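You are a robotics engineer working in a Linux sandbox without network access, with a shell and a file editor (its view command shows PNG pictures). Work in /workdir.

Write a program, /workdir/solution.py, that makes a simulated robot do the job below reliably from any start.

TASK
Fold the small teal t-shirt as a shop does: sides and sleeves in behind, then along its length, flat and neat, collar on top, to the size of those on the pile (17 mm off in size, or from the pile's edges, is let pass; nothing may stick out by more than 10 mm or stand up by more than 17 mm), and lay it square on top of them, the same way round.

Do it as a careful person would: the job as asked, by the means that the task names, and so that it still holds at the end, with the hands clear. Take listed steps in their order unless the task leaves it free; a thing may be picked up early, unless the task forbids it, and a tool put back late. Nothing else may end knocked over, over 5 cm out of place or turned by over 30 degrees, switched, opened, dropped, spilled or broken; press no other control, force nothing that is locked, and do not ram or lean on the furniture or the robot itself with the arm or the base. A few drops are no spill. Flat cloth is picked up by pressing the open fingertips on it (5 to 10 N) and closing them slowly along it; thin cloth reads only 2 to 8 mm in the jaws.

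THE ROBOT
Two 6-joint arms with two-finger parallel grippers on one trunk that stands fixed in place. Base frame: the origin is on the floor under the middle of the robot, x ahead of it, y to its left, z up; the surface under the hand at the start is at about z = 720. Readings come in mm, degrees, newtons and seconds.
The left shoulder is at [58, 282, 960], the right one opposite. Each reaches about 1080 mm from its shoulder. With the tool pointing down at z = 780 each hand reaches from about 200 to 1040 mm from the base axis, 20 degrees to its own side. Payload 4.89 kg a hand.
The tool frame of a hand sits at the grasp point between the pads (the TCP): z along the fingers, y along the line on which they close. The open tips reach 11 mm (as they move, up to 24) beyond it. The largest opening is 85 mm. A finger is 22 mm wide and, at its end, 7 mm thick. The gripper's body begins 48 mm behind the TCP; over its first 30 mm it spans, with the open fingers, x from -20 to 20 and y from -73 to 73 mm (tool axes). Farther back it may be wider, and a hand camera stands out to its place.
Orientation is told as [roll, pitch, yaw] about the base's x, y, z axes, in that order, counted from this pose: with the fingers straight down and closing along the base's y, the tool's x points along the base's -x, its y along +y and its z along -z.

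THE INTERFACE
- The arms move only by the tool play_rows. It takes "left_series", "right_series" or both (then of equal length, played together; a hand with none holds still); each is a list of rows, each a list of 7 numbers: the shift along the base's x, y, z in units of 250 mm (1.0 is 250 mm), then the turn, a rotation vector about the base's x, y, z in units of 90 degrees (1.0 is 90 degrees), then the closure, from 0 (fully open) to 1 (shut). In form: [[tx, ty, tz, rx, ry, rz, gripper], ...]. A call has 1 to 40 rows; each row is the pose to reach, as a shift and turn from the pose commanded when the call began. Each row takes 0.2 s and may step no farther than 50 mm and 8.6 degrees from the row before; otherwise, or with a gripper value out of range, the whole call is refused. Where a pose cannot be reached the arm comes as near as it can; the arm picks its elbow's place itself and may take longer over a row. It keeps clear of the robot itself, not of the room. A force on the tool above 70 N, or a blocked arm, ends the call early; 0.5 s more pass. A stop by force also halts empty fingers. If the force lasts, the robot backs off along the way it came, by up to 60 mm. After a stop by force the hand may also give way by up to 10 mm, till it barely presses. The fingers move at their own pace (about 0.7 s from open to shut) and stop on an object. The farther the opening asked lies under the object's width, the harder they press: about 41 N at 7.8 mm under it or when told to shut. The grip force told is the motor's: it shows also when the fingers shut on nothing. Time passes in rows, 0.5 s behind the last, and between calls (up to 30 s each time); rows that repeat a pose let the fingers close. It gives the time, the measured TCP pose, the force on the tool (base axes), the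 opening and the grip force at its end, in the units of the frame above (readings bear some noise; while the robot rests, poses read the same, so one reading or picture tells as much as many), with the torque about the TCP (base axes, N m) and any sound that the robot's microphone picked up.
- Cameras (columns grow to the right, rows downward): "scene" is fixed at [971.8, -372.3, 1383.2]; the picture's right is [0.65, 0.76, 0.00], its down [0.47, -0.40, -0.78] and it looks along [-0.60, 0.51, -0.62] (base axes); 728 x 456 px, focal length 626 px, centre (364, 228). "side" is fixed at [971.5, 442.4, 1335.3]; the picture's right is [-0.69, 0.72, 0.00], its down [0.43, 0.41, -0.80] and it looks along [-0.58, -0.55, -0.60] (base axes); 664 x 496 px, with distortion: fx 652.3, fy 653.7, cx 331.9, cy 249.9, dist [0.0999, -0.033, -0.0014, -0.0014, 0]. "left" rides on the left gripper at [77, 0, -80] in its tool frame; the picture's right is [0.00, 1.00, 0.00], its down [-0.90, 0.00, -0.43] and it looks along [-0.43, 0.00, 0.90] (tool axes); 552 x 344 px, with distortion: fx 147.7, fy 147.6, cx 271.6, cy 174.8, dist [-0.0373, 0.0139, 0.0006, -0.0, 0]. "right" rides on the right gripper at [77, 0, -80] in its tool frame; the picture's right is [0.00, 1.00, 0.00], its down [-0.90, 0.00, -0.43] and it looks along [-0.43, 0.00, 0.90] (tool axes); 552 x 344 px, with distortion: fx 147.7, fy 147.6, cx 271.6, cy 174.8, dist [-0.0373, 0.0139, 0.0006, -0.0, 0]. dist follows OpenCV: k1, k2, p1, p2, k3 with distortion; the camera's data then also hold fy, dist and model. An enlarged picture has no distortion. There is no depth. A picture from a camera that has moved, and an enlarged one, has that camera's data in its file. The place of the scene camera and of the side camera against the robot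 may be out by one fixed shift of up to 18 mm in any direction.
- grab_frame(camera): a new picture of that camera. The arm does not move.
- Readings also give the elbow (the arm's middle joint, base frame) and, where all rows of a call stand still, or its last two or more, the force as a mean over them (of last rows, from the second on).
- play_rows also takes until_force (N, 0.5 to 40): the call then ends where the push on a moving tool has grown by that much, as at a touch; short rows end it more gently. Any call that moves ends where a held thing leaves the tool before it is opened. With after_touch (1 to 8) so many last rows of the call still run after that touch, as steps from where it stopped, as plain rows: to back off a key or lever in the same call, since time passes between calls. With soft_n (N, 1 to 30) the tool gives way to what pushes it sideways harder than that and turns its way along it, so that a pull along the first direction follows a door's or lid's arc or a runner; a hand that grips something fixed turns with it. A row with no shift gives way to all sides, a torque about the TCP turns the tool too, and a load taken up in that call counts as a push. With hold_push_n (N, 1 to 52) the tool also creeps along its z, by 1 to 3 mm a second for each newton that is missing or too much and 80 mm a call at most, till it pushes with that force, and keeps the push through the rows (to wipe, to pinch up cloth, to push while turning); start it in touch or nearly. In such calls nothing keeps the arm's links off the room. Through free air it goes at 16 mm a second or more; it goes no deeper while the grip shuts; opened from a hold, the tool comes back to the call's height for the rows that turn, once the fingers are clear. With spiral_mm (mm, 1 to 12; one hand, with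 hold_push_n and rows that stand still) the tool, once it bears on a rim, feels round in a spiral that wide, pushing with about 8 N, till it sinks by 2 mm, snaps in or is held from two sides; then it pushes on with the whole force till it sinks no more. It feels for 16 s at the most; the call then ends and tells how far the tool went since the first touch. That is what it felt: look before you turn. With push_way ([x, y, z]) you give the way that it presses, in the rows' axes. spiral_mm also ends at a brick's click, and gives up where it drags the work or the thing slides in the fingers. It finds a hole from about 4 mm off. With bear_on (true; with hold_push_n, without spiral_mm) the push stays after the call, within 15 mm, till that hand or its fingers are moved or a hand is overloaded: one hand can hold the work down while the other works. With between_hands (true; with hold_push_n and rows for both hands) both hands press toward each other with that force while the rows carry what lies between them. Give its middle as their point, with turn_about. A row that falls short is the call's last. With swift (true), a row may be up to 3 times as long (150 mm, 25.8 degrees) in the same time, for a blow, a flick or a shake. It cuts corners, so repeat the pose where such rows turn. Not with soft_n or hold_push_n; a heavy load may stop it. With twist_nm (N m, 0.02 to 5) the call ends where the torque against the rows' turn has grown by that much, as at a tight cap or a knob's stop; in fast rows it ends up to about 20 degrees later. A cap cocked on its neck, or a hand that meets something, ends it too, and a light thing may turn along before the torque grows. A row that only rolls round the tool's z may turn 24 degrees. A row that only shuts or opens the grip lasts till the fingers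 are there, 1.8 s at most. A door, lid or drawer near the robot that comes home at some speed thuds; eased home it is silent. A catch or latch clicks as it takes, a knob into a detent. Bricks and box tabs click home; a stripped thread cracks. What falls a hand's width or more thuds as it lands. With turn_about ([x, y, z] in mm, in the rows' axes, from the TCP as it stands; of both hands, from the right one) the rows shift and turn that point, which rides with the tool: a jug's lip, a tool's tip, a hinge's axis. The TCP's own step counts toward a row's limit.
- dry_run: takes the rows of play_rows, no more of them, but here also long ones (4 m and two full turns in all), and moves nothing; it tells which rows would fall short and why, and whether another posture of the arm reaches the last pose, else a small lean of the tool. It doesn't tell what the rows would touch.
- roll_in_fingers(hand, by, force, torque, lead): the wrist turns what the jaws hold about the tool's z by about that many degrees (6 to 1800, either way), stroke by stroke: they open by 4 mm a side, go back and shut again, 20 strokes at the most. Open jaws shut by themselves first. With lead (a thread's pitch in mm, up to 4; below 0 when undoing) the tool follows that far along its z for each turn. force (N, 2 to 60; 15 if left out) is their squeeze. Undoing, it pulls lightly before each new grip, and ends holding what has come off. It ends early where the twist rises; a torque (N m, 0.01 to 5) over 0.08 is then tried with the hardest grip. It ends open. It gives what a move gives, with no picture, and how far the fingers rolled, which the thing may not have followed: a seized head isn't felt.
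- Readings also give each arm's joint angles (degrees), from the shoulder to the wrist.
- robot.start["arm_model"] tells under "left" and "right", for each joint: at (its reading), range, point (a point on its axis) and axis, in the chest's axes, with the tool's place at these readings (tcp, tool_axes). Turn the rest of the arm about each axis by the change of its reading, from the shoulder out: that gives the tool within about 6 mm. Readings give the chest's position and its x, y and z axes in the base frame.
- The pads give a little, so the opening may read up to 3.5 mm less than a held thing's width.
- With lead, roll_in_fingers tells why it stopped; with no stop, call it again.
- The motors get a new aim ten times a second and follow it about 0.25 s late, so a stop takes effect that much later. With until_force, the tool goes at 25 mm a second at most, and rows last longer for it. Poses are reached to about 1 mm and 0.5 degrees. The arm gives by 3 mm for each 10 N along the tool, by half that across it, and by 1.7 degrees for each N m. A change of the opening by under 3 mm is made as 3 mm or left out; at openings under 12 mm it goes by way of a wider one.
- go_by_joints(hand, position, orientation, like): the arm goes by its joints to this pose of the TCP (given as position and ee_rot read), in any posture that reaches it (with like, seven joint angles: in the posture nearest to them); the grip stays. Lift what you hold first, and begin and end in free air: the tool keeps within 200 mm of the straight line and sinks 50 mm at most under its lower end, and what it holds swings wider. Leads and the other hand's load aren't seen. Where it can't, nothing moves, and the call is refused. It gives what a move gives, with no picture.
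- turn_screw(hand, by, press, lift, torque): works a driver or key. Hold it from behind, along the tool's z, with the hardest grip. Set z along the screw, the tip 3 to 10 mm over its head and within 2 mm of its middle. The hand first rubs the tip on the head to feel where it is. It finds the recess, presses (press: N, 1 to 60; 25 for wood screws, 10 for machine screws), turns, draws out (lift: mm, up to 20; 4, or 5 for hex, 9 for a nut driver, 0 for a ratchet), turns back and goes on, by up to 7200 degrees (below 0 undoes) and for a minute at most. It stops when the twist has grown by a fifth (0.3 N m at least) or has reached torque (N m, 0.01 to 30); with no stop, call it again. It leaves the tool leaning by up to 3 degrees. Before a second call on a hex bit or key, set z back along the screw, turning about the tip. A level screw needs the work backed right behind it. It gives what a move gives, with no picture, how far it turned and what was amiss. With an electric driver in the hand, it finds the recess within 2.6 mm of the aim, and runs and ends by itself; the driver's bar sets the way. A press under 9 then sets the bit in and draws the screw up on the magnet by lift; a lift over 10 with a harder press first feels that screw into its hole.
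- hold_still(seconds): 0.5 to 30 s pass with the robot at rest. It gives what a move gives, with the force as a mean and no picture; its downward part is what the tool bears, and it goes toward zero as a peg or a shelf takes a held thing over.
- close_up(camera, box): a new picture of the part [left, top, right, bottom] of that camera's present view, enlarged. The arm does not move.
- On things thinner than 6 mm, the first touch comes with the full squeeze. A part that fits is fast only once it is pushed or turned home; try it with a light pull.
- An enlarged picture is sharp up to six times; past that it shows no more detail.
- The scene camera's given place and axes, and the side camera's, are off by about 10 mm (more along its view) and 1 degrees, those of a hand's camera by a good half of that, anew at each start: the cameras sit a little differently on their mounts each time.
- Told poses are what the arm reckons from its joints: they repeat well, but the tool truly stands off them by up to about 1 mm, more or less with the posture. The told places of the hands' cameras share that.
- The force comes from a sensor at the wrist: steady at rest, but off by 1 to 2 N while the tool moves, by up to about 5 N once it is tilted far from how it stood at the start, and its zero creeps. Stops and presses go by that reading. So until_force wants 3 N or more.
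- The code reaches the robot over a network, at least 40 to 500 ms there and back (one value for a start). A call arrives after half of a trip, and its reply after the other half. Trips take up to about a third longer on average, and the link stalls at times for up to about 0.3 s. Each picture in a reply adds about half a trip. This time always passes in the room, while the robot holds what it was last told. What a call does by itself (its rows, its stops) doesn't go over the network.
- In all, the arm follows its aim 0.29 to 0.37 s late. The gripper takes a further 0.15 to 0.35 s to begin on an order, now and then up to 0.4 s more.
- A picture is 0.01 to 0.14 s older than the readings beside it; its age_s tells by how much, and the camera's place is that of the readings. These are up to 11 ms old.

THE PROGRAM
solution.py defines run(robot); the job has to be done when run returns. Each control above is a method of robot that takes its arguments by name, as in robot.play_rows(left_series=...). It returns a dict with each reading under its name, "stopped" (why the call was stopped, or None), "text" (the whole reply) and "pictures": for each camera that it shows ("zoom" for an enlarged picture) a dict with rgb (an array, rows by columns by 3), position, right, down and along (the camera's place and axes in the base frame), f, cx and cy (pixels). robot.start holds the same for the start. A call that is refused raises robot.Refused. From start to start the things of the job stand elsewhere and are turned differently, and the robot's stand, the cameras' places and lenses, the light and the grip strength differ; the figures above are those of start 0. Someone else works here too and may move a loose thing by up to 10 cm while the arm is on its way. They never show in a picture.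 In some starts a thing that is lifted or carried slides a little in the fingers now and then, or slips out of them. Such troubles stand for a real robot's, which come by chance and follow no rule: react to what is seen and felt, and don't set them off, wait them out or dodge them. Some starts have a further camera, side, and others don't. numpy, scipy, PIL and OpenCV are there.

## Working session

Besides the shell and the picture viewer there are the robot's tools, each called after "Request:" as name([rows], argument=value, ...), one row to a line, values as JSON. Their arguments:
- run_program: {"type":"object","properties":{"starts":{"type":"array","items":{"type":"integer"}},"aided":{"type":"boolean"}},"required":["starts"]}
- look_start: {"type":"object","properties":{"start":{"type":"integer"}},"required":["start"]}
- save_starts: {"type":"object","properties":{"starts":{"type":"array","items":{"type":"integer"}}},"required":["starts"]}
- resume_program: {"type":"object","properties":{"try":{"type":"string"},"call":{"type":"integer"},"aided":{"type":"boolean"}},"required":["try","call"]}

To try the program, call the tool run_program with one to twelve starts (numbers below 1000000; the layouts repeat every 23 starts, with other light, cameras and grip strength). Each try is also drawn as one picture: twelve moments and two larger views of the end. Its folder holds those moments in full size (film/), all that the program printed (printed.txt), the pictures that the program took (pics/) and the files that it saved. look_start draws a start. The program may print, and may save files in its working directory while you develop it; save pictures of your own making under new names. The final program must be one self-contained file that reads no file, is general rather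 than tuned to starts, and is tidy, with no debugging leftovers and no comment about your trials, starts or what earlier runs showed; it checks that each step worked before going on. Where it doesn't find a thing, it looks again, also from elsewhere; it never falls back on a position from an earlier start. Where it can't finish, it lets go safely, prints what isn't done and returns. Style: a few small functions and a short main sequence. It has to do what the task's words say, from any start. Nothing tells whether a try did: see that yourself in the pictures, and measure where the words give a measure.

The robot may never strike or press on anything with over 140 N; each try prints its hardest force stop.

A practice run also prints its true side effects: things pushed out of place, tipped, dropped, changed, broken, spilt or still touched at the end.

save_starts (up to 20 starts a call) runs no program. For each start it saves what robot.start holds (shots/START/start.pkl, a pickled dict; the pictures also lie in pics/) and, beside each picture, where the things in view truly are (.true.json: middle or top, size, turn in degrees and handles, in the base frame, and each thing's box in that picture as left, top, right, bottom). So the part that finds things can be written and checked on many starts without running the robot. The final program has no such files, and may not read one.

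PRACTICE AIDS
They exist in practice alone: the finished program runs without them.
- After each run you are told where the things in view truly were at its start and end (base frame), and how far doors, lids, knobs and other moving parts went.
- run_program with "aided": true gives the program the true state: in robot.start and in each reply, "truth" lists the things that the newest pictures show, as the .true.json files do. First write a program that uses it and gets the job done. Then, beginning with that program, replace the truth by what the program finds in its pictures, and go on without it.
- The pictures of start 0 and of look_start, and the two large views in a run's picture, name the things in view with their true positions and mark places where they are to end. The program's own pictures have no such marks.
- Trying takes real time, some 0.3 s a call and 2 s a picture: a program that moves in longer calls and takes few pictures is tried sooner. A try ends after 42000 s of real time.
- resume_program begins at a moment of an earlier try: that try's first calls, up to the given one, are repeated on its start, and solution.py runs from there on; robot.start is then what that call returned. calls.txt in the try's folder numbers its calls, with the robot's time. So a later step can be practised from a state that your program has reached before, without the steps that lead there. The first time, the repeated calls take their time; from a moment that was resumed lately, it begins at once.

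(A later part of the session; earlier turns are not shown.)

```bash
cd /workdir/dev; cat tail.py; cat mk.sh; cat variants.py; cat mockall.sh
```

```text
# ================================================================ dev only
import time, json, traceback, inspect
TUNE = dict(hem={}, edge={}, sleeve={}, corner={}, crease={}, lay_gap=32, station=115, edge_slack=4, edge_roll=-8, edge_lean=25, edge_arc=50,
            sleeve_station=348, arc=100, flatten=4, sleeve_lean=45, narrower=6, short=14, length_z=26, length_lean=35, length_arc=140,
            hold=66, fin=26, pat_in=20, pat_z=9)
VARIANTS = {}
#VARIANTS#
_T0 = time.time()
_ARMS = []


def note(*a):
    with open('log.txt', 'a') as f:
        print(*a, file=f)


class Spy:
    def __init__(s, robot):
        s.r, s.start, s.Refused, s.n, s.last = robot, robot.start, robot.Refused, 0, None
        s.truth(robot.start)

    def truth(s, r):
        for t in r.get('truth', []) or []:
            if 'teal' in t['name'] and _ARMS:
                L = lambda p: np.round(_ARMS[0].local(p)).astype(int).tolist()
                line = f"      T {[L(p) for p in t.get('own_corners', [])]} neck {L(t['neck']) if 'neck' in t else None} open {t.get('lies_open')} top {t.get('top_z')}"
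                if line != s.last:
                    note(line)
                s.last = line

    def __getattr__(s, name):
        def call(**k):
            r = getattr(s.r, name)(**k)
            s.n += 1
            who = '>'.join(f.function for f in inspect.stack()[1:7][::-1] if f.function not in ('g', '<lambda>', 'carried', 'laid', 'turned', 'move', 'run', '_run', 'carry', 'picture', '<module>', '<listcomp>', '<dictcomp>'))
            if name == 'play_rows':
                a = _ARMS[0]
                keep = a.reading, dict(a.at)
                a.reading = r
                out = []
                for h in HANDS:
                    if h + '_series' in k:
                        a.resync(h)
                        out.append(f"{h[0]}{np.round(a.at[h][:6]).astype(int).tolist()} F{r[h + '_force']} w{r[h + '_grip_width']}".replace(', ', ' '))
                a.reading, a.at = keep
                note(f"{s.n} [{time.time() - _T0:.0f}s t={r['t']:.1f}] {who}", *out, (r['stopped'] or '')[:60],
                     [l[:150] for l in r['text'].split('\n') if 'short' in l] or '')
            elif name == 'dry_run':
                note(s.n, 'dry', r['text'][:130])
            else:
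                note(s.n, name, k.get('camera'), who)
            s.truth(r)
            return r
        return call


_init, _run = Arms.__init__, run


def _spy_init(s, robot):
    _ARMS[:] = [s]
    _init(s, robot)


Arms.__init__ = _spy_init
_shift = Arms.shift_frame


def _spy_shift(s, *a):
    _shift(s, *a)
    note('FRAME', json.dumps([s.origin.round(1).tolist(), round(float(s.turn.as_rotvec(degrees=True)[2]), 2),
                              {h: m.round(2).tolist() for h, m in s.mount.items()}]))


Arms.shift_frame = _spy_shift


def _tell(name):
    f = globals()[name]

    def g(*a, **k):
        r = f(*a, **k)
        with np.printoptions(precision=2, suppress=True):
            note('   =', name, str(r).replace('array', '').replace('np.float64', '')[:260])
        return r
    globals()[name] = g


for _n in ('survey', 'look_at_pile', 'hem_place', 'lies_flat', 'hem_corners', 'seen_closely', 'hang_and_lay', 'side_bound', 'table_end'):
    _tell(_n)


def _shot():
    r = _ARMS[0].robot
    r.grab_frame(camera='side' if 'side' in r.start['pictures'] else 'scene')


def _zoom(point, size=260):
    a = _ARMS[0]
    for cam in ('scene', 'side'):
        c = a.robot.start['pictures'].get(cam)
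        if c and 'position' in c:
            d = a.turn.apply(point) + a.origin - c['position']
            u, v, w = [d @ np.array(c[k]) for k in ('right', 'down', 'along')]
            x, y, r = c['cx'] + c['f'] * u / w, c['cy'] + c['f'] * v / w, c['f'] * size / w
            H, W = c['rgb'].shape[:2]
            box = [int(max(0, x - r)), int(max(0, y - r * .8)), int(min(W, x + r)), int(min(H, y + r * .8))]
            if box[2] - box[0] > 40 and box[3] - box[1] > 40:
                try:
                    a.robot.close_up(camera=cam, box=box)
                except Exception as e:
                    note('zoom', e)


_carry = carry


def carry(arms, ways, *a):
    _carry(arms, ways, *a)
    who = [f.function for f in inspect.stack()[1:3]]
    if 'stack' in who and arms.at['left'][2] < 150:
        p = np.mean([arms.at[h][:3] for h in ways], 0)
        _zoom(np.r_[p[:2] + (60 * (p[2] < 120), 0), max(p[2] - 110, 40)], 200)


_stack, _pat, _fold_side = stack, pat, fold_side


def print(*a):
    note('PRINT', *a)


def note(*a):
    with open('log.txt', 'a') as f:
        f.write(' '.join(map(str, a)) + '\n')


def _stereo(arms, pile, height):
    for dx, dy in ((35, 75), (35, -5), (-35, 35)):
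        spot = pose(pile.centre + (dx + 15, dy), height + 200, gap=OPEN)
        view_from(arms, 'right', spot)


def fold_side(arms, points, body, hand, crease, pile):
    with np.printoptions(precision=3, suppress=True):
        note('   = body', body, hand, round(crease, 1))
    _fold_side(arms, points, body, hand, crease, pile)


def stack(arms, packet, pile, height):
    note('   = packet', packet, pile, height)
    _stack(arms, packet, pile, height)
    _stereo(arms, pile, height)


def pat(arms, pile, height):
    _pat(arms, pile, height)
    _stereo(arms, pile, height)
    arms.move({h: [parked(h)] for h in HANDS})
    _zoom(np.r_[pile.centre, height], 170)


def run(robot):
    key = tuple(round(x) for h in HANDS for x in robot.start[h + '_position'])
    TUNE.update(VARIANTS.get(key, {}))
    note('KEY', key, VARIANTS.get(key, {}))
    try:
        globals().get('experiment', _run)(Spy(robot))
    except Exception:
        note(traceback.format_exc())


def resumed(robot, frame):
    """Arms for a resumed try."""
    robot.start = dict(robot.start, pictures={h: dict(f=147.7, cx=271.6, cy=174.8) for h in HANDS + ('side',)})
    arms = Arms(robot)
    arms.mount = {h: np.array(m) for h, m in frame[2].items()}
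    arms.shift_frame(frame[0][:2], frame[1])
    for h in HANDS:
        w = robot.start[h + '_grip_width']
        arms.at[h][6] = 0 if w < 15 else min(w, OPEN)
    return arms
#!/bin/bash
cd /workdir/dev; python3 - $1 <<'P'
import pickle,os,sys
V={}
if os.path.exists('variants.py'): exec(open('variants.py').read())
K={}
for n,v in V.items():
    s=pickle.load(open(f'/workdir/shots/{n}/start.pkl','rb')); k=tuple(round(x) for h in('left','right') for x in s[h+'_position']); assert k not in K,n; K[k]=v
open('../solution.py','w').write(open('p_base.py').read()+open('p_act.py').read()+open('tail.py').read().replace('#VARIANTS#','VARIANTS = %r'%K)+(open(sys.argv[1]).read() if sys.argv[1:] else ''))
P
python3 -m py_compile ../solution.py && echo built
V={1:dict(station=100),2:dict(station=130),3:dict(station=160),4:dict(sleeve_station=338),5:dict(sleeve_station=362),6:dict(edge_arc=62),
   11:dict(hold=74),13:dict(narrower=12),19:dict(station=130,sleeve_station=362,narrower=12)}
#!/bin/bash
cd /workdir/dev
one(){ python3 - $1 <<'P'
import sys,os
n=sys.argv[1]
sys.path.insert(0,'/workdir/dev')
src=open('/workdir/dev/mock2.py').read().replace("os.chdir('/tmp')","os.makedirs('/tmp/mk%s',exist_ok=True); os.chdir('/tmp/mk%s')"%(n,n))
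exec(compile(src,'mock2','exec'),{'__name__':'__main__'})
P
}
export -f one
echo "$@" | tr ' ' '\n' | OMP_NUM_THREADS=1 xargs -P2 -I{} bash -c 'one {} > /tmp/mock_{}.txt 2>&1'
for s in "$@"; do cat /tmp/mock_$s.txt; done
```

```bash
cd /workdir/dev; cat ph.py; cat mock2.py; cat fin.py; cat lk.py; cat pr.py; cat tr.py; cat lg.sh; ls ../runs ../shots
```

```text
import sys
from fin import *
for d in sorted(glob.glob('../runs/017_start*')):
    a,P=pics(d,'survey'); out=[]
    ps=[dict(load(p[2]),hand=p[3]) for p in P]; A=[];B=[]
    for p in ps:
        f=pile_points(a,p,48)
        if f:
            c=pile_box(*f).centre; cam=a.camera(p)[0]; r=(c-cam[:2])/(48-cam[2]); A.append(r); B.append(c)
    A,B=np.array(A),np.array(B); dz=-((A-A.mean(0))*(B-B.mean(0))).sum()/((A-A.mean(0))**2).sum()
    print(d[8:],len(A),'z %.1f'%(48+dz),'spread',np.ptp(A,axis=0).round(2),'res',np.abs(B+A*dz-(B+A*dz).mean(0)).max().round(1))
import sys,os,pickle,numpy as np,cv2,importlib.util
from scipy.spatial.transform import Rotation as Rot
import lay
os.chdir('/tmp')
class Refused(Exception): pass
SD={'left':1,'right':-1}
def links(hand,tcp,M):
    back=M[:,2]; s=SD[hand]; base=np.array([60,420*s,960.]); wrist=tcp+242*back; d=wrist-base
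    a=np.arctan2(d[1],d[0])+s*np.arcsin(min(1,134/np.hypot(d[0],d[1])))
    f=np.array([np.cos(a),np.sin(a),0]); across=np.array([-np.sin(a),np.cos(a),0]); link=np.cross(across,back); link/=np.linalg.norm(link)
    w2=wrist-100*link; w1=w2+s*127*across; u,v=(w1-base)@f,w1[2]-960; D=np.hypot(u,v)
    b=np.arctan2(v,u)+np.arccos(np.clip((425**2+D*D-392**2)/(2*425*D),-1,1)); el=base+425*(np.cos(b)*f+[0,0,np.sin(b)]); inn=-s*across
    j6=np.degrees(np.arctan2(-link@M[:,1],link@M[:,0]))
    return [(base+138*inn,el+138*inn),(el,el+160*inn),(el+7*inn,w1),(w1,w2+20*inn),(w2-20*link,wrist),(wrist+20*back,tcp+100*back),(tcp+100*back,tcp+20*back),(tcp+100*back,tcp+85*back-80*M[:,0])],817-D,j6,D
RAD=np.array([62,66,52,50,48,45,28,18])
def pts(L): t=np.linspace(0,1,10)[:,None]; return np.array([a+(b-a)*t for a,b in L])
class Mock:
    Refused=Refused
    def __init__(s,n):
        s.n=n; s.start=pickle.load(open(f'/workdir/shots/{n%23}/start.pkl','rb')); s.t=0; s.k=0; s.warn=[]
        s.p={h:np.array(s.start[h+'_position'],float) for h in SD}; s.R={h:Rot.from_euler('xyz',s.start[h+'_ee_rot'],degrees=True) for h in SD}; s.g={h:0 for h in SD}
    def rep(s,text=''):
        r={'t':s.t,'stopped':None,'text':text,'pictures':{'zoom':{}}}
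        for h in s.p: r.update({h+'_position':s.p[h].tolist(),h+'_ee_rot':s.R[h].as_euler('xyz',degrees=True).tolist(),h+'_force':[0,0,5],h+'_grip_width':round(max(3,85*(1-s.g[h])),1)})
        return r
    def go(s,S,dry,kw):
        p0=dict(s.p); R0=dict(s.R); p=dict(p0); R=dict(R0); n=len(next(iter(S.values()))); W={}
        assert n<=40 and all(len(v)==n for v in S.values())
        def w(k,v,i): W[k]=min(W.get(k,(1e9,)),(round(v),i))
        for i in range(n if 'until_force' not in kw else min(n,5 if len(S)==2 else 11)):
            for h,v in S.items():
                q=p0[h]+np.array(v[i][:3])*250; Q=Rot.from_rotvec(np.array(v[i][3:6])*np.pi/2)*R0[h]
                if np.linalg.norm(q-p[h])>50 or np.degrees((Q*R[h].inv()).magnitude())>8.6 or not 0<=v[i][6]<=1: w('REFUSED',0,i)
                p[h],R[h]=q,Q
                if not dry: s.g[h]=v[i][6]
            L={h:links(h,p[h],R[h].as_matrix()) for h in SD}; P={h:pts(L[h][0]) for h in SD}
            for h in S:
                if L[h][1]<1: w('short '+h,L[h][1],i)
                if L[h][3]<125: w('short near '+h,L[h][3],i)
                if abs(L[h][2])>172: w('J6 '+h,-abs(L[h][2]),i)
                T=lay.toT(s.n,P[h]); c=np.where(T[...,0]>385-RAD[:,None],T[...,1]+560-RAD[:,None],1e3)
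                if c.min()<20: w(f'wall {h} {c.min(1).argmin()}',c.min(),i)
                c=P[h][3:,:,0]-130-RAD[3:,None]+1e3*(np.abs(P[h][3:,:,1])>300)
                if c.min()<20: w('chest '+h,c.min(),i)
            D=np.linalg.norm(P['left'][:,None,:,None]-P['right'][None,:,None,:],axis=4).min((2,3))-RAD[:,None]-RAD[None]
            if D.min()<18: w('arms%d%d'%np.unravel_index(D.argmin(),D.shape),D.min(),i)
        if not dry:
            s.p,s.R=p,R; s.t+=n*.2+.5
            if W:
                import inspect
                s.warn.append((s.k,'>'.join(f.function for f in inspect.stack()[3:8][::-1] if f.function not in('move','carry','run','_run','g','call','<lambda>','carried','laid','turned')),W))
        return W
    def play_rows(s,left_series=None,right_series=None,**kw):
        s.k+=1; s.go({h:v for h,v in(('left',left_series),('right',right_series)) if v},False,kw); return dict(s.rep(),stopped='force' if 'until_force' in kw else None)
    def dry_run(s,left_series=None,right_series=None):
        s.k+=1; W=s.go({h:v for h,v in(('left',left_series),('right',right_series)) if v},True,{})
        return s.rep('short' if any(k.startswith(('short','chest')) or k.startswith('arms') and v[0]<5 for k,v in W.items()) else '')
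    def close_up(s,camera,box): s.k+=1; return s.rep()
    def grab_frame(s,camera): s.k+=1; return dict(s.rep(),pictures={camera:{}})
    def hold_still(s,seconds): s.k+=1; return s.rep()
OUT=np.array([(158,0),(158,250),(198,242),(243,325),(125,385),(50,425),(0,415)],float); OUT=np.vstack([OUT,(OUT*[-1,1])[::-1][1:]])
def fill(poly,res=2):
    lo=poly.min(0)-4; m=np.zeros(((np.ptp(poly,axis=0)+8)/res).astype(int)[::-1],np.uint8); cv2.fillPoly(m,[((poly-lo)/res).round().astype(np.int32)],1)
    return np.argwhere(m)[:,::-1]*res+lo
TPL=fill(OUT)
def setup(n):
    spec=importlib.util.spec_from_file_location('sol','/workdir/solution.py'); S=importlib.util.module_from_spec(spec); spec.loader.exec_module(S)
    m=Mock(n); hp=lay.heap(n); pl=lay.pile(n); st={'pts':fill(np.array(hp['corners'])[:,:2]),'lays':0}
    A=lambda:S._ARMS[0]
    loc=lambda p:A().local(np.c_[p,np.zeros(len(p))])[:,:2]
    glo=lambda p:(A().turn.apply(np.c_[p,np.zeros(len(p))])+A().origin)[:,:2]
    def shirt_points(arms,picture,z=6,centre=(250,0),half=(480,640),res=2):
        p=loc(st['pts']); p=p[(np.abs(p-centre)<half).all(1)]; return p if len(p)>50 else None
    def find_edge(arms,pictures,heap):
        h=lay.toT(n,glo(heap[None])[0]); e=loc(np.array([lay.fromT(n,(430,h[1])),lay.fromT(n,(530,h[1]))])); return e[0],S.heading(e[1]-e[0])
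    def pile():
        c=loc(np.array([pl['centre'][:2],pl['centre'][:2]+S.toward(pl['yaw']+90)])); ax=c[1]-c[0]; return S.Box(c[0],ax*np.sign(ax[0]),229,189)
    S.shirt_points=shirt_points; S.find_edge=find_edge; S.calibrate=lambda *a:None; S.pile_points=lambda *a:[pile().centre[None]]; S.pile_box=lambda *a:pile(); S.shows_print=lambda *a:False; S.lies_flat=lambda *a:True; S.check_result=lambda *a:None; S.hem_corners=lambda points,outward:{h:S.extreme(points,outward+S.LEFT*SD[h]*.8) for h in SD}
    S.table_end=lambda arms,*a:loc(np.array([lay.fromT(n,(600,-480))]))[0,1]
    S.left_bound=lambda arms,*a:loc(np.array([lay.fromT(n,(600,404))]))[0,1]
    def wrap(name,f):
        g0=getattr(S,name); setattr(S,name,lambda *a,**k:f(g0,*a,**k))
    def laid(f,arms,*a,**k):
        r=f(arms,*a,**k); st['lays']+=1; st['lane']=a[1][1]; x=arms.at['left'][0]
        st['pts']=glo(np.c_[x+10-TPL[:,1]*1.035,TPL[:,0]+a[1][1]] if abs(arms.at['left'][3]-arms.at['right'][3])<90 else np.c_[x-390+TPL[:,1],TPL[:,0]]); return r
    wrap('hang_and_lay',laid)
    def dragged(f,arms,d): r=f(arms,d); st['pts']=glo(loc(st['pts'])+[d,0]); return r
    wrap('drag_on',dragged)
    def turned(f,arms,targets,*a,**k):
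        h=list(targets)[0]; a0=np.mean([arms.at[h][:2] for h in targets],0); b=np.mean([t[:2] for t in targets.values()],0); r=f(arms,targets,*a,**k); p=loc(st['pts'])
        if len(targets)==1 and a0[0]>250: return r
        nrm=np.array([0,SD[h]]) if len(targets)==1 else np.array([1,0]); d=p@nrm-(93+SD[h]*st['lane'] if len(targets)==1 else (a0+b)[0]/2)
        st['pts']=glo(p-2*np.maximum(d,0)[:,None]*nrm); return r
    wrap('turn_over',turned)
    return S,m,st,loc
if __name__=='__main__':
    for n in map(int,sys.argv[1:]):
        if os.path.exists('log.txt'): os.remove('log.txt')
        S,m,st,loc=setup(n); S.run(m); log=open('log.txt').read()
        print('==',n,'t %.0f calls %d'%(m.t,m.k),'origin',lay.toT(n,S._ARMS[0].origin).round(),'packet',np.ptp(loc(st['pts']),axis=0).round(),[l[5:] for l in log.split('\n') if 'hem_place' in l or 'PRINT' in l],log[log.index('Traceback'):][-250:].replace('\n',' ') if 'Traceback' in log else '')
        for w in m.warn: print('  ',*w)
import sys
from lk import *
def packet_of(L):
    m=re.findall(r'= packet Box\(centre=array\((.*?)\), axis=array\((.*?)\), length=(.*?), width=(.*?)\) Box\(centre=array\((.*?)\), axis=array\((.*?)\), length=(.*?), width=(.*?)\) (.*)',L)
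    return [np.array(eval(x)) for x in m[-1]] if m else None
def framed(a,cc,aa):
    b=Arms.__new__(Arms); b.origin=a.origin+a.turn.apply([*cc,0]); b.turn=a.turn*Rotation.from_euler('z',heading(aa),degrees=True); b.mount=a.mount; return b
if __name__=='__main__':
    run=sys.argv[1]; S=sys.argv[2:] or sorted([d.split('start')[1] for d in glob.glob(f'../runs/{run}_start*')],key=int)
    ims=[]
    for s in S:
        d=f'../runs/{run}_start{s}'; a,P=pics(d); L=open(d+'/log.txt').read(); m=packet_of(L)
        if not m: continue
        c,ax,ln,w,pc,pax,pl,pw,h=m
        pk=[p for p in P if 'fold_length' in p[1]][-1:]; fn=[p for p in P if 'check_result' in p[1]][-1:]
        if not fn: continue
        for p,cc,aa,z in((pk[0],c,ax,14),(fn[0],pc,pax,h+10)):
            im=tile(framed(a,cc,aa),p[2],p[3],(0,0),(150,125),1.0,z,f's{s}',0); cv2.rectangle(im,(125-94,150-114),(125+94,150+114),(255,255,255),1); ims.append(im)
    mont(ims,6,'v.png',(250,300))
import sys,re,glob,json,os
from p_base import *
from vis import load
from mont import mont
import pickle
def arms_of(d):
    L=open(d+'/log.txt').read(); o,ang,m=json.loads(re.findall(r'FRAME (.*)',L)[-1])
    a=Arms.__new__(Arms); a.origin=np.array(o); a.turn=Rotation.from_euler('z',ang,degrees=True); a.mount={h:np.array(v) for h,v in m.items()}
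    return a,L
def pics(d,pat='look>view_from'):
    a,L=arms_of(d); Z=sorted(glob.glob(d+'/pics/*_zoom.png')); C=re.findall(r'^(\d+) close_up (\w+) (.*)$',L,re.M)
    Z=Z[len(Z)-len(C):]
    return a,[(int(n),who,f,h) for (n,h,who),f in zip(C,Z) if re.search(pat,who)]
def tile(a,f,h,centre=(220,0),half=(300,300),res=2,z=6,label='',step=100):
    rgb,grid=top_view(a,dict(load(f),hand=h),z,centre,half,res); g=rgb[is_teal(rgb)]
    im=np.clip(rgb*(150/np.percentile(g[:,1],70) if len(g)>50 else 1),0,255).astype(np.uint8)
    if step:
        im[np.abs((grid[:,0,0]+res/2)%step)<res,::6]=255; im[::6,np.abs((grid[0,:,1]+res/2)%step)<res]=255
    im=im[::-1,::-1,::-1].copy(); cv2.putText(im,label,(2,im.shape[0]-4),0,.4,(0,255,255)); return im
if __name__=='__main__':
    run=sys.argv[1]; idx=[int(i) for i in sys.argv[2].split(',')]; res=float(sys.argv[3]); cols=int(sys.argv[4]); S=sys.argv[5:] or sorted([d.split('start')[1] for d in glob.glob(f'../runs/{run}_start*')],key=int)
    ims=[]
    for s in S:
        a,P=pics(f'../runs/{run}_start{s}')
        for i in idx:
            ims.append(tile(a,P[i][2],P[i][3],res=res,label=f's{s} #{P[i][0]}') if -len(P)<=i<len(P) else np.zeros((10,10,3),np.uint8))
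    mont(ims,cols,'v.png',(int(600/res),)*2)
import sys
from fin import *
exec(open('p_act.py').read())
run=sys.argv[1]; S=sys.argv[2:] or sorted([d.split('start')[1] for d in glob.glob(f'../runs/{run}_start*')],key=int)
ST=np.array([50,80,120,160,200,240,280,330,380,420]); print('st  ',ST)
for s in S:
    d=f'../runs/{run}_start{s}'; a,P=pics(d); L=open(d+'/log.txt').read()
    fs=[p for p in P if p[1].startswith('fold_sides>look')]
    if len(fs)<2: continue
    sp=[p for p in P if p[1].startswith('spread>look')][-1]
    pts=lambda p,z:shirt_points(a,dict(load(p[2]),hand=p[3]),z)
    body=body_box(pts(sp,6)); f=lambda v:' '.join('%4d'%x for x in v)
    B=profile(pts(fs[-1],10),body.centre,body.axis,body.length/2-ST); B0=profile(pts(fs[0],10),body.centre,body.axis,body.length/2-ST)
    nk=[np.array(eval(x)) for x in re.findall(r'neck (\[.*?\])',L[:L.index('fold_length')])][-1]
    key=re.findall(r'KEY \(.*?\) (.*)',L)[0]
    print(f's{s} {key} neck {-(nk[:2]-body.centre)@perp(body.axis):.0f}  excess',[round(float(x)) for x in re.findall(r'side_bound (.*)',L)])
    print('  L1',f(-B0[:,0])); print('  L ',f(-B[:,0])); print('  R ',f(B[:,1]),'  W',f(B[:,1]-B[:,0]))
    pk=[p for p in P if 'fold_length' in p[1]]
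    if pk:
        K=profile(pts(pk[-1],14),body.centre,body.axis,body.length/2-ST[:5]); print('  pk',f(-K[:,0]),'|',f(K[:,1]),'  W',f(K[:,1]-K[:,0]))
import sys
from fin import *
run=sys.argv[1]; S=sys.argv[2:] or sorted([d.split('start')[1] for d in glob.glob(f'../runs/{run}_start*')],key=int)
for s in S:
    d=f'../runs/{run}_start{s}'; L=open(d+'/log.txt').read(); m=packet_of(L)
    if not m: continue
    c,ax,ln,w,pc,pax,pl,pw,h=m
    lines=L.split('\n'); hands=None; tag=''; out=[]
    i0=[i for i,l in enumerate(lines) if 'fold_length>pinch>approach' in l][0]
    ev={}
    for l in lines[i0:]:
        mm=re.match(r'(\d+) \[.*?\] (\S+) l\[(.*?)\] .* r\[(.*?)\]',l)
        if mm: tag=mm[1]+mm[2].split('>')[-1]; hands=[np.array(list(map(float,x.split()))) for x in (mm[3],mm[4])]
        mm=re.match(r'\s+T (\[\[.*\]\]) neck (\[.*?\])',l)
        if mm: ev[tag]=(hands,np.array(eval(mm[1])),np.array(eval(mm[2])))
    print('s'+s,'packet ax %.1f'%heading(ax),'w %.0f'%w)
    for k,(hs,cs,nk) in ev.items():
        if 'approach' in k or 'withdraw' in k: continue
        cc,aa=(pc,pax) if np.linalg.norm(nk[:2]-pc)<200 else (c,ax)
        f=lambda p:'(%d %d %d)'%((p[:2]-cc)@aa,(p[:2]-cc)@perp(aa),p[2])
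        print('   ',k.ljust(13),'L',f(hs[0]),'R',f(hs[1]),'neck',f(nk),'hem',f(cs[0]),f(cs[1]))
#!/bin/bash
f=/workdir/runs/$1/log.txt; [ -f $f ] || f=$(ls /workdir/runs/$1*/log.txt|head -1)
sed 's/\[\[//;s/\]\]//;s/, / /g;s/np.float64//g' $f | grep -v -e close_up -e seen_closely -e KEY -e FRAME -e grab_frame -e 'view_from' -e ' dry ' | cut -c1-170
../runs:
002_start1
004_start0
005_start0
005_start2
005_start3
005_start8
007_start0
007_start115
007_start138
007_start161
007_start184
007_start207
007_start23
007_start230
007_start253
007_start46
007_start69
007_start92
008_start0
008_start115
008_start138
008_start161
008_start184
008_start207
008_start23
008_start230
008_start253
008_start46
008_start69
008_start92
009_start0
010_start0
011_start0
012_start0
013_start0
013_start10
013_start11
013_start13
013_start15
013_start17
013_start18
013_start20
013_start4
013_start5
013_start6
013_start9
014_start0
014_start1
014_start11
014_start13
014_start15
014_start2
014_start3
014_start4
014_start5
014_start6
014_start7
014_start9
015_start0
016_start12
016_start13
016_start14
016_start16
016_start17
016_start19
016_start2
016_start20
016_start21
016_start22
016_start7
016_start8
017_start0
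017_start1
017_start11
017_start13
017_start18
017_start19
017_start2
017_start3
017_start4
017_start5
017_start6
017_start9

../shots:
0
1
10
11
115
12
13
138
14
15
16
161
17
18
184
19
2
20
207
21
22
23
230
253
3
4
46
5
6
69
7
8
9
92
```

```bash
cd /workdir/dev; cat ../runs/017_start5*/log.txt | cut -c1-230 | grep -v '^      T' | head -170
```

```text
KEY (626, 306, 1052, 545, -132, 1040) {'sleeve_station': 362}
FRAME [[0.0, 0.0, 720.0], 0.0, {"left": [0.0, 0.0, 0.0, 0.0, 0.0, 0.0], "right": [0.0, 0.0, 0.0, 0.0, 0.0, 0.0]}]
FRAME [[434.6, 35.2, 720.0], 0.0, {"left": [0.0, 0.0, 0.0, 0.0, 0.0, 0.0], "right": [0.0, 0.0, 0.0, 0.0, 0.0, 0.0]}]
1 [6s t=2.1] survey l[141 215 385 0 0 0] F[0.3 0.1 -0.5] w85.2 r[141 -215 385 0 0 0] F[0.2 -0.3 0.5] w85.2  
2 close_up left survey
3 close_up right survey
4 [18s t=6.5] survey l[202 190 330 -75 0 0] F[0.1 -0.2 0.1] w85.2 r[201 -190 330 75 0 0] F[-0.2 0.0 0.9] w85.2  
5 close_up left survey
6 close_up right survey
7 [31s t=11.1] survey l[201 230 260 0 14 0] F[-0.5 -0.2 0.4] w85.2 r[202 -230 260 0 14 0] F[0.0 0.8 0.3] w85.2  
8 close_up left survey
9 close_up right survey
10 [45s t=15.1] survey l[201 250 340 65 0 0] F[-0.2 -0.3 -0.2] w85.2 r[201 -250 340 -65 0 0] F[-0.2 0.6 -0.5] w85.2  
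11 close_up left survey
12 close_up right survey
FRAME [[430.6, 33.4, 720.0], 0.5, {"left": [-6.15, 0.62, -7.05, -0.18, -0.09, -0.21], "right": [-6.28, -2.91, -1.63, -0.03, 0.16, -0.08]}]
13 [73s t=24.8] survey>look_at_pile>view_from>approach l[251 385 300 0 0 0] F[-0.2 -0.3 0.2] w85.2 r[333 -189 380 0 0 0] F[0.6 -0.2 0.0] w85.2  
14 close_up right survey>look_at_pile>view_from
   = look_at_pile Box(centre=([ 334.15, -230.3 ]), axis=([ 0.96, -0.29]), length=(229.89456639128014), width=(189.6867414620001))
   = table_end -463.65969851667364
15 [81s t=27.9] survey>feel_height r[335 -230 115 0 0 0] F[0.3 0.2 0.0] w3.6  
16 [94s t=31.5] survey>feel_height r[335 -230 62 0 0 0] F[-0.3 0.2 -0.1] w3.6 stopped in row 13 (right hand): the force on the tool change 
17 [102s t=32.9] survey>feel_height r[334 -230 115 0 0 0] F[-0.2 0.1 0.0] w3.6  
18 [110s t=35.8] survey>look_at_pile>view_from>approach l[251 385 300 0 0 0] F[0.0 -0.3 0.1] w85.2 r[334 -190 381 0 0 0] F[-0.2 0.6 0.0] w85.2  
19 close_up right survey>look_at_pile>view_from
   = look_at_pile Box(centre=([ 333.64, -230.19]), axis=([ 0.96, -0.29]), length=(228.1083034481308), width=(188.34726061042733))
FRAME [[429.3, 177.4, 720.0], 0.5, {"left": [-6.15, 0.62, -7.05, -0.18, -0.09, -0.21], "right": [-6.28, -2.91, -1.63, -0.03, 0.16, -0.08]}]
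   = survey (([ 201., -144.]), Box(centre=([ 333.64, -374.19]), axis=([ 0.96, -0.29]), length=(228.1083034481308), width=(188.34726061042733)), (62.58436515281345))
   = hem_place (430, -30)
20 [123s t=40.4] spread>look>view_from>approach l[201 -144 330 0 0 0] F[0.2 0.5 0.0] w85.2 r[250 -385 300 0 0 0] F[0.7 1.0 0.3] w85.2  
21 close_up left spread>look>view_from
22 [138s t=46.4] spread>open_up>take_heap>pinch>approach l[192 -36 111 -66 3 -7] F[0.1 -0.1 -0.1] w44.4 r[281 -242 110 114 -3 7] F[-0.3 0.0 0.5] w44.4  
23 [177s t=48.5] spread>open_up>take_heap>pinch l[192 -36 1 -66 3 -7] F[0.2 -0.2 0.1] w44.4 r[281 -242 0 114 -3 7] F[-0.3 0.6 1.7] w44.4  
24 [530s t=54.9] spread>open_up>take_heap>pinch l[192 -36 18 -66 3 -7] F[0.4 0.5 -0.9] w4.4 r[281 -242 17 114 -3 7] F[0.6 0.4 -0.3] w4.0  
25 [687s t=58.3] open_up>hang_and_lay l[0 111 450 -90 0 0] F[0.3 -0.2 -1.0] w4.4 r[0 -112 450 90 0 0] F[0.8 0.2 0.2] w4.0  
26 [791s t=61.0] spread>open_up>hang_and_lay l[0 146 450 -90 0 0] F[0.3 -1.9 -0.7] w4.4 r[1 -146 449 90 0 0] F[0.1 1.4 -0.4] w4.0 stopped in row 9 (right hand): the force on the tool changed 
27 dry every row is in reach
28 [1030s t=67.1] open_up>hang_and_lay l[400 141 8 -90 -15 0] F[0.1 -1.3 -0.6] w4.4 r[399 -142 8 90 -7 4] F[0.0 0.7 0.7] w4.0  
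   = hang_and_lay 0
29 [1118s t=69.5] spread>open_up>let_go l[433 143 78 -90 -15 0] F[0.1 -0.4 -1.1] w44.4  
30 [1257s t=73.8] spread>open_up>look>view_from>approach l[230 172 385 0 0 0] F[0.5 -0.3 -0.3] w85.2  
31 close_up left spread>open_up>look>view_from
32 [1366s t=77.3] spread>open_up>pinch>approach l[236 165 111 0 0 0] F[0.5 0.2 0.2] w40.0  
33 close_up left spread>open_up>pinch>seen_closely
   = seen_closely Grip(edge=([236., 173.]), outward=([0., 1.]), yaw=0, lean=([0., 0.]))
34 [1466s t=79.9] spread>open_up>pinch l[236 165 3 0 0 0] F[-0.7 -0.5 5.8] w40.0  
35 [1556s t=82.1] spread>open_up>pinch l[235 165 18 0 0 0] F[0.3 0.2 -0.6] w4.0  
36 [1710s t=86.2] lay_out>hang_and_lay l[0 166 450 -90 0 0] F[0.2 0.1 -0.8] w4.0 r[0 -165 450 90 0 0] F[0.3 -0.2 0.4] w4.0  
37 [1851s t=89.8] spread>open_up>lay_out>hang_and_lay l[0 223 450 -90 0 0] F[0.5 -2.5 -0.5] w4.0 r[-1 -222 451 90 0 0] F[-0.2 2.6 -0.3] w4.0 stopped in row 14 (right hand): the force on the tool change 
38 dry every row is in reach
39 [2084s t=95.5] lay_out>hang_and_lay l[399 218 8 -90 -15 0] F[-0.5 -1.4 -0.6] w4.0 r[401 -218 7 90 -12 1] F[-0.2 0.7 0.1] w4.0  
   = hang_and_lay 0
40 [2167s t=98.6] spread>open_up>lay_out>let_go l[434 219 158 -90 -15 0] F[0.1 0.2 -1.1] w32.0 r[435 -219 157 90 -3 5] F[-0.4 -0.6 0.2] w32.0  
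41 [2187s t=105.0] spread>look>view_from>approach l[219 0 385 0 0 0] F[0.1 0.4 -0.3] w85.2 r[250 -385 299 0 0 0] F[0.3 1.1 -0.5] w85.2  
42 close_up left spread>look>view_from
   = hem_corners {'left': ([136., 150.]), 'right': ([ 138., -164.])}
43 [2205s t=111.3] spread>turn_by_hem>pinch>approach l[249 386 300 0 0 0] F[0.0 -0.2 -0.4] w85.2 r[140 134 109 90 5 0] F[-0.5 0.7 0.4] w31.6  
44 close_up right spread>turn_by_hem>pinch>seen_closely
   = seen_closely Grip(edge=([136.1, 134. ]), outward=([-1.  , -0.01]), yaw=90, lean=([0., 0.]))
45 [2235s t=113.9] spread>turn_by_hem>pinch r[141 135 1 90 5 0] F[-0.2 0.1 4.0] w31.6  
46 [2316s t=116.4] spread>turn_by_hem>pinch r[140 134 15 90 5 0] F[-0.2 0.8 -0.1] w2.0  
47 [2466s t=120.1] spread>turn_by_hem r[368 -143 120 5 0 0] F[-0.6 0.4 -0.2] w1.6  
48 [2611s t=124.3] spread>turn_by_hem>view_from>approach l[137 -164 150 90 0 0] F[0.4 0.1 -0.1] w32.4  
49 close_up left spread>turn_by_hem>view_from
50 [2687s t=126.7] spread>turn_by_hem>pinch>approach l[135 -148 110 90 5 0] F[0.1 0.1 0.8] w32.4  
51 close_up left spread>turn_by_hem>pinch>seen_closely
   = seen_closely Grip(edge=([ 129.9, -147. ]), outward=([-1.  , -0.01]), yaw=90, lean=([0., 0.]))
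52 [2776s t=129.2] spread>turn_by_hem>pinch l[134 -147 2 90 5 0] F[-1.0 0.1 6.7] w32.4  
53 [2857s t=131.5] spread>turn_by_hem>pinch l[133 -147 16 90 5 0] F[0.1 0.0 -0.6] w2.0  
54 [3213s t=137.5] spread>turn_by_hem l[250 -30 449 -90 0 0] F[-0.3 -0.3 -0.5] w1.6 r[251 -260 450 -90 0 0] F[0.4 0.6 -0.7] w1.6  
55 [3342s t=140.2] lay_out>hang_and_lay l[0 90 449 -90 0 0] F[0.4 -0.5 -0.5] w2.0 r[0 -150 449 -90 0 0] F[1.0 -0.7 -0.5] w1.6  
56 [3447s t=142.7] spread>turn_by_hem>lay_out>hang_and_lay l[-1 120 450 -90 0 0] F[0.1 -2.2 -0.4] w2.0 r[0 -180 449 -90 0 0] F[0.7 1.8 -0.5] w1.6 stopped in row 8 (right hand): the force on the tool changed 
57 dry every row is in reach
58 [3730s t=148.6] lay_out>hang_and_lay l[430 116 8 -90 -15 0] F[0.1 -1.8 -0.3] w1.6 r[430 -176 9 -90 -5 5] F[-0.1 0.5 0.2] w1.6  
   = hang_and_lay 0
59 [3801s t=151.8] spread>turn_by_hem>lay_out>let_go l[464 116 158 -90 -10 -1] F[0.1 0.1 -1.3] w31.6 r[464 -176 158 -90 4 10] F[-0.9 0.0 -0.7] w31.6  
60 [3820s t=158.1] spread>look>view_from>approach l[230 -30 385 0 0 0] F[0.2 0.3 -0.5] w85.2 r[250 -385 301 0 0 0] F[-0.2 0.3 0.0] w85.2  
61 close_up left spread>look>view_from
   = lies_flat True
   = body Box(centre=array([229.087, -35.563]), axis=array([-1.   , -0.027]), length=np.float64(448.11026140866886), width=np.float64(324.0458038606938)) left 91.2
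   = side_bound 163.9876493367834
62 [3836s t=161.8] fold_sides>fold_side>fold_side>pinch>approach l[326 129 111 1 0 -2] F[-0.1 -0.3 0.1] w32.0 r[250 -385 301 0 0 0] F[0.3 0.0 0.0] w85.2  
63 close_up left fold_side>fold_side>pinch>seen_closely
   = seen_closely Grip(edge=([325.65, 131.04]), outward=([-0.03,  1.  ]), yaw=0, lean=([0., 0.]))
64 [3861s t=164.4] fold_sides>fold_side>fold_side>pinch l[326 129 1 1 0 -2] F[-0.1 0.0 1.8] w32.0  
65 [3926s t=166.8] fold_sides>fold_side>fold_side>pinch l[327 114 18 1 0 -2] F[0.0 0.0 -0.9] w1.2  
66 [3983s t=168.9] fold_side>fold_side>turn_over l[326 -3 16 2 -1 25] F[-0.6 -1.3 0.8] w1.2  
67 [4039s t=171.3] fold_sides>fold_side>fold_side>let_go l[326 -37 86 2 -1 25] F[-0.7 -1.8 0.1] w28.4  
68 [4046s t=174.4] fold_side>fold_side>look>view_from>approach l[229 -35 385 0 0 0] F[0.0 -0.1 -0.4] w85.2 r[250 -385 301 0 0 0] F[-0.5 -0.4 0.1] w85.2  
69 close_up left fold_sides>fold_side>fold_side>look>view_from
70 [4060s t=178.2] fold_sides>fold_side>fold_side>pinch>approach l[174 167 110 2 0 -3] F[0.1 0.2 -0.2] w32.4 r[250 -385 301 0 0 0] F[-0.4 -0.1 0.0] w85.2  
71 close_up left fold_side>fold_side>pinch>seen_closely
   = seen_closely Grip(edge=([178., 174.]), outward=([-0.03,  1.  ]), yaw=0, lean=([0., 0.]))
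72 [4086s t=180.8] fold_sides>fold_side>fold_side>pinch l[179 169 1 2 0 -3] F[0.3 0.7 2.1] w32.4  
73 [4154s t=183.1] fold_sides>fold_side>fold_side>pinch l[178 159 18 2 0 -3] F[-0.1 0.4 -0.7] w2.4  
74 [4244s t=186.1] fold_side>fold_side>turn_over l[84 -45 24 2 0 0] F[0.3 0.6 0.3] w2.4  
75 grab_frame left fold_sides>fold_side>fold_side>wide_picture
   = side_bound 96.18032185985737
76 [4334s t=188.8] fold_sides>fold_side>fold_side l[84 -63 24 2 -1 45] F[-0.5 -2.1 0.4] w2.4  
77 [4402s t=191.2] fold_sides>fold_side>fold_side>let_go l[85 -97 94 2 -1 45] F[-0.7 -2.2 0.3] w28.4  
78 [4411s t=194.4] fold_sides>look>view_from>approach l[229 -35 385 0 0 0] F[-0.9 0.3 -0.3] w85.2 r[250 -385 301 0 0 0] F[-0.3 -0.1 -0.8] w85.2  
79 close_up left fold_sides>look>view_from
   = side_bound 89.95618742664935
   = side_bound 80.10262562937594
   = side_bound 74.45981419644245
   = body Box(centre=array([229.087, -35.563]), axis=array([-1.   , -0.027]), length=np.float64(448.11026140866886), width=np.float64(324.0458038606938)) right 99.2
   = side_bound 159.8460614682974
80 [4430s t=200.4] fold_sides>fold_side>fold_side>pinch>approach l[251 386 300 0 0 0] F[0.0 -0.1 -0.1] w85.2 r[335 -190 111 1 0 2] F[0.1 -0.7 0.3] w32.4  
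81 close_up right fold_side>fold_side>pinch>seen_closely
   = seen_closely Grip(edge=([ 334.24, -193.68]), outward=([ 0.03, -1.  ]), yaw=0, lean=([0., 0.]))
82 [4482s t=203.9] fold_sides>fold_side>fold_side>pinch r[335 -191 2 1 0 2] F[0.7 -0.2 0.1] w32.4  
83 [4549s t=206.4] fold_sides>fold_side>fold_side>pinch r[334 -177 18 1 0 2] F[0.2 0.4 0.1] w0.0 stopped in row 3 (right hand): the held thing left the tool; 
84 [4556s t=209.2] fold_sides>fold_side>fold_side>pinch>approach l[251 385 300 0 0 0] F[-0.2 -0.1 0.0] w85.2 r[334 -190 111 2 0 2] F[-0.1 0.1 0.0] w32.0  
85 close_up right fold_side>fold_side>pinch>seen_closely
   = seen_closely Grip(edge=([ 334.24, -189.68]), outward=([ 0.03, -1.  ]), yaw=0, lean=([0., 0.]))
86 [4579s t=211.8] fold_sides>fold_side>fold_side>pinch r[334 -184 1 2 0 2] F[-0.5 0.3 0.7] w36.8  
87 [4646s t=214.1] fold_sides>fold_side>fold_side>pinch r[334 -170 17 2 0 2] F[-0.4 -0.2 0.4] w2.0  
88 [4725s t=216.8] fold_side>fold_side>turn_over r[328 -82 16 2 5 -22] F[1.2 0.0 0.1] w2.0  
89 [4772s t=219.2] fold_sides>fold_side>fold_side>let_go r[326 -49 86 1 10 -18] F[0.9 0.2 -0.6] w28.0  
90 [4780s t=222.3] fold_side>fold_side>look>view_from>approach l[251 385 300 0 0 0] F[-0.3 -0.1 -0.2] w85.2 r[230 -36 385 0 2 2] F[-0.3 0.1 -0.7] w84.8  
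91 close_up right fold_sides>fold_side>fold_side>look>view_from
92 [4793s t=226.1] fold_sides>fold_side>fold_side>pinch>approach l[251 385 300 0 0 0] F[-0.4 0.1 -0.3] w85.2 r[124 -227 111 1 0 3] F[-0.2 -0.1 0.4] w31.6  
93 close_up right fold_side>fold_side>pinch>seen_closely
   = seen_closely Grip(edge=([ 123., -233.]), outward=([ 0.03, -1.  ]), yaw=0, lean=([0., 0.]))
94 [4824s t=228.8] fold_sides>fold_side>fold_side>pinch r[124 -228 2 1 0 3] F[-1.2 -0.9 5.4] w31.6  
95 [4916s t=231.0] fold_sides>fold_side>fold_side>pinch r[123 -218 17 1 0 3] F[-0.1 -0.8 0.0] w2.4  
96 [5051s t=233.7] fold_side>fold_side>turn_over r[84 -65 24 2 0 0] F[0.8 -0.5 0.8] w2.4  
97 grab_frame right fold_sides>fold_side>fold_side>wide_picture
   = side_bound 102.32394640056951
98 [5330s t=236.7] fold_sides>fold_side>fold_side r[83 -51 24 1 1 -45] F[1.8 -0.9 0.1] w2.4  
99 [5403s t=239.1] fold_sides>fold_side>fold_side>let_go r[83 -16 94 1 1 -45] F[2.7 -0.7 -0.1] w28.4  
100 [5416s t=244.4] fold_sides>look>view_from>approach l[230 -35 385 0 0 0] F[-0.3 0.3 0.4] w85.2 r[250 -385 300 0 0 0] F[-0.1 -0.3 0.5] w85.2  
101 close_up left fold_sides>look>view_from
102 [5426s t=248.6] fold_length>pinch>approach l[441 12 109 -46 -5 -4] F[-0.4 0.0 -0.1] w38.0 r[436 -110 109 44 3 12] F[-1.3 -0.7 0.1] w38.4  
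103 close_up left fold_length>pinch>seen_closely
   = seen_closely Grip(edge=([443.,  15.]), outward=([0.72, 0.69]), yaw=-45.0, lean=([0., 0.]))
104 close_up right fold_length>pinch>seen_closely
   = seen_closely Grip(edge=([ 440., -119.]), outward=([ 0.69, -0.72]), yaw=45.0, lean=([0., 0.]))
105 [5457s t=251.7] fold_length>pinch l[439 10 4 -46 -5 -5] F[-0.4 0.6 8.3] w38.4 r[438 -111 1 44 2 11] F[-1.6 0.1 4.7] w38.4  
106 [5535s t=254.1] fold_length>pinch l[427 -1 16 -46 -5 -5] F[0.2 0.4 -0.2] w2.8 r[427 -99 16 44 2 11] F[-0.2 -0.3 -1.0] w2.0  
107 [5674s t=258.8] fold_length>turn_over l[38 7 26 -116 24 -25] F[0.1 2.0 -0.1] w2.8 r[36 -90 26 114 25 24] F[-3.3 1.0 -0.2] w2.0  
108 [5740s t=261.1] fold_length>let_go l[15 32 96 -116 24 -26] F[0.0 2.1 -0.6] w28.0 r[11 -114 96 114 25 24] F[-3.4 0.9 -1.0] w28.0  
109 [5763s t=269.0] fold_length>look>view_from>approach l[118 -44 300 0 0 0] F[-0.2 0.2 0.0] w85.2 r[249 -385 300 0 0 0] F[-0.3 0.0 -0.3] w85.2  
110 close_up left fold_length>look>view_from
111 [5778s t=273.7] look_at_pile>view_from>approach l[250 386 300 0 0 0] F[-0.2 -0.1 0.3] w85.2 r[333 -334 379 0 0 0] F[-0.2 -0.1 -0.2] w85.2  
112 close_up right look_at_pile>view_from
   = look_at_pile Box(centre=([ 338.2 , -382.81]), axis=([ 0.96, -0.27]), length=(227.28283812333285), width=(189.10220737839745))
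   = packet Box(centre=array([120.64290542, -43.66923339]), axis=array([ 0.99769391, -0.06787387]), length=np.float64(227.15017083174314), width=np.float64(186.52712627300306)) Box(centre=array([ 338.19655501, -382.80849105]), axi
113 [5793s t=278.8] stack>stack>pinch>approach l[231 15 109 -94 -9 -4] F[-0.1 0.9 -0.4] w40.4 r[221 -117 109 86 -9 5] F[0.5 -2.1 0.0] w40.0  
114 close_up left stack>stack>pinch>seen_closely
   = seen_closely Grip(edge=([216.44,  14.47]), outward=([ 1.  , -0.07]), yaw=(-93.8918783556132), lean=([-0.34, -4.99]))
115 close_up right stack>stack>pinch>seen_closely
   = seen_closely Grip(edge=([ 222.48, -117.23]), outward=([ 1.  , -0.07]), yaw=(86.1081216443868), lean=([0.34, 4.99]))
116 [5836s t=281.8] stack>stack>pinch l[209 15 2 -94 -9 -4] F[-1.2 0.2 8.3] w40.8 r[215 -116 2 86 -9 6] F[-1.1 -0.7 6.7] w40.4  
117 [5920s t=284.1] stack>stack>pinch l[209 15 16 -94 -9 -4] F[0.1 -0.3 -0.5] w6.8 r[215 -117 16 86 -9 6] F[0.2 0.0 -0.4] w6.0  
118 [6018s t=287.4] stack>stack l[148 19 323 -94 0 -5] F[0.0 -0.4 -0.8] w6.8 r[153 -112 323 86 0 5] F[-0.2 -0.2 -0.8] w6.0  
119 [6277s t=296.5] stack>stack l[265 -295 83 -105 42 -17] F[0.4 0.6 0.1] w6.8 r[244 -425 82 74 45 -7] F[-1.2 1.4 -1.1] w5.6  
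120 close_up scene stack>stack>_zoom
121 close_up side stack>stack>_zoom
122 [6375s t=300.1] stack>stack>let_go l[231 -286 152 -105 42 -17] F[-0.5 1.3 0.1] w26.0 r[210 -417 153 74 45 -7] F[-2.1 1.5 -1.3] w25.6  
123 [6390s t=307.1] stack>_stereo>view_from>approach l[250 385 300 0 0 0] F[-0.3 -0.1 0.2] w84.8 r[388 -308 262 0 0 0] F[-0.3 -0.8 -0.7] w85.2  
124 close_up right stack>_stereo>view_from
125 [6396s t=309.8] stack>_stereo>view_from>approach l[250 385 300 0 0 0] F[-0.2 0.1 0.1] w84.8 r[388 -388 263 0 0 0] F[0.4 0.5 0.1] w85.2  
126 close_up right stack>_stereo>view_from
127 [6402s t=312.3] stack>_stereo>view_from>approach l[250 385 300 0 0 0] F[-0.1 0.4 -0.3] w84.8 r[319 -347 263 0 0 0] F[0.6 0.1 0.0] w85.2  
128 close_up right stack>_stereo>view_from
129 [6436s t=317.9] pat>pat l[268 -286 73 -105 10 -11] F[-0.5 0.8 2.4] w12.4 r[228 -430 72 75 14 5] F[-1.8 0.8 0.9] w12.0  
130 [6469s t=319.4] pat>pat l[268 -286 143 -105 10 -11] F[0.1 0.9 -0.2] w12.4 r[228 -430 142 75 14 5] F[-1.6 1.4 -0.4] w12.0  
131 [6484s t=325.9] pat>_stereo>view_from>approach l[250 385 300 0 0 0] F[0.1 0.5 0.0] w85.2 r[388 -308 262 0 0 0] F[0.4 -0.7 -0.7] w85.2  
132 close_up right pat>_stereo>view_from
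```

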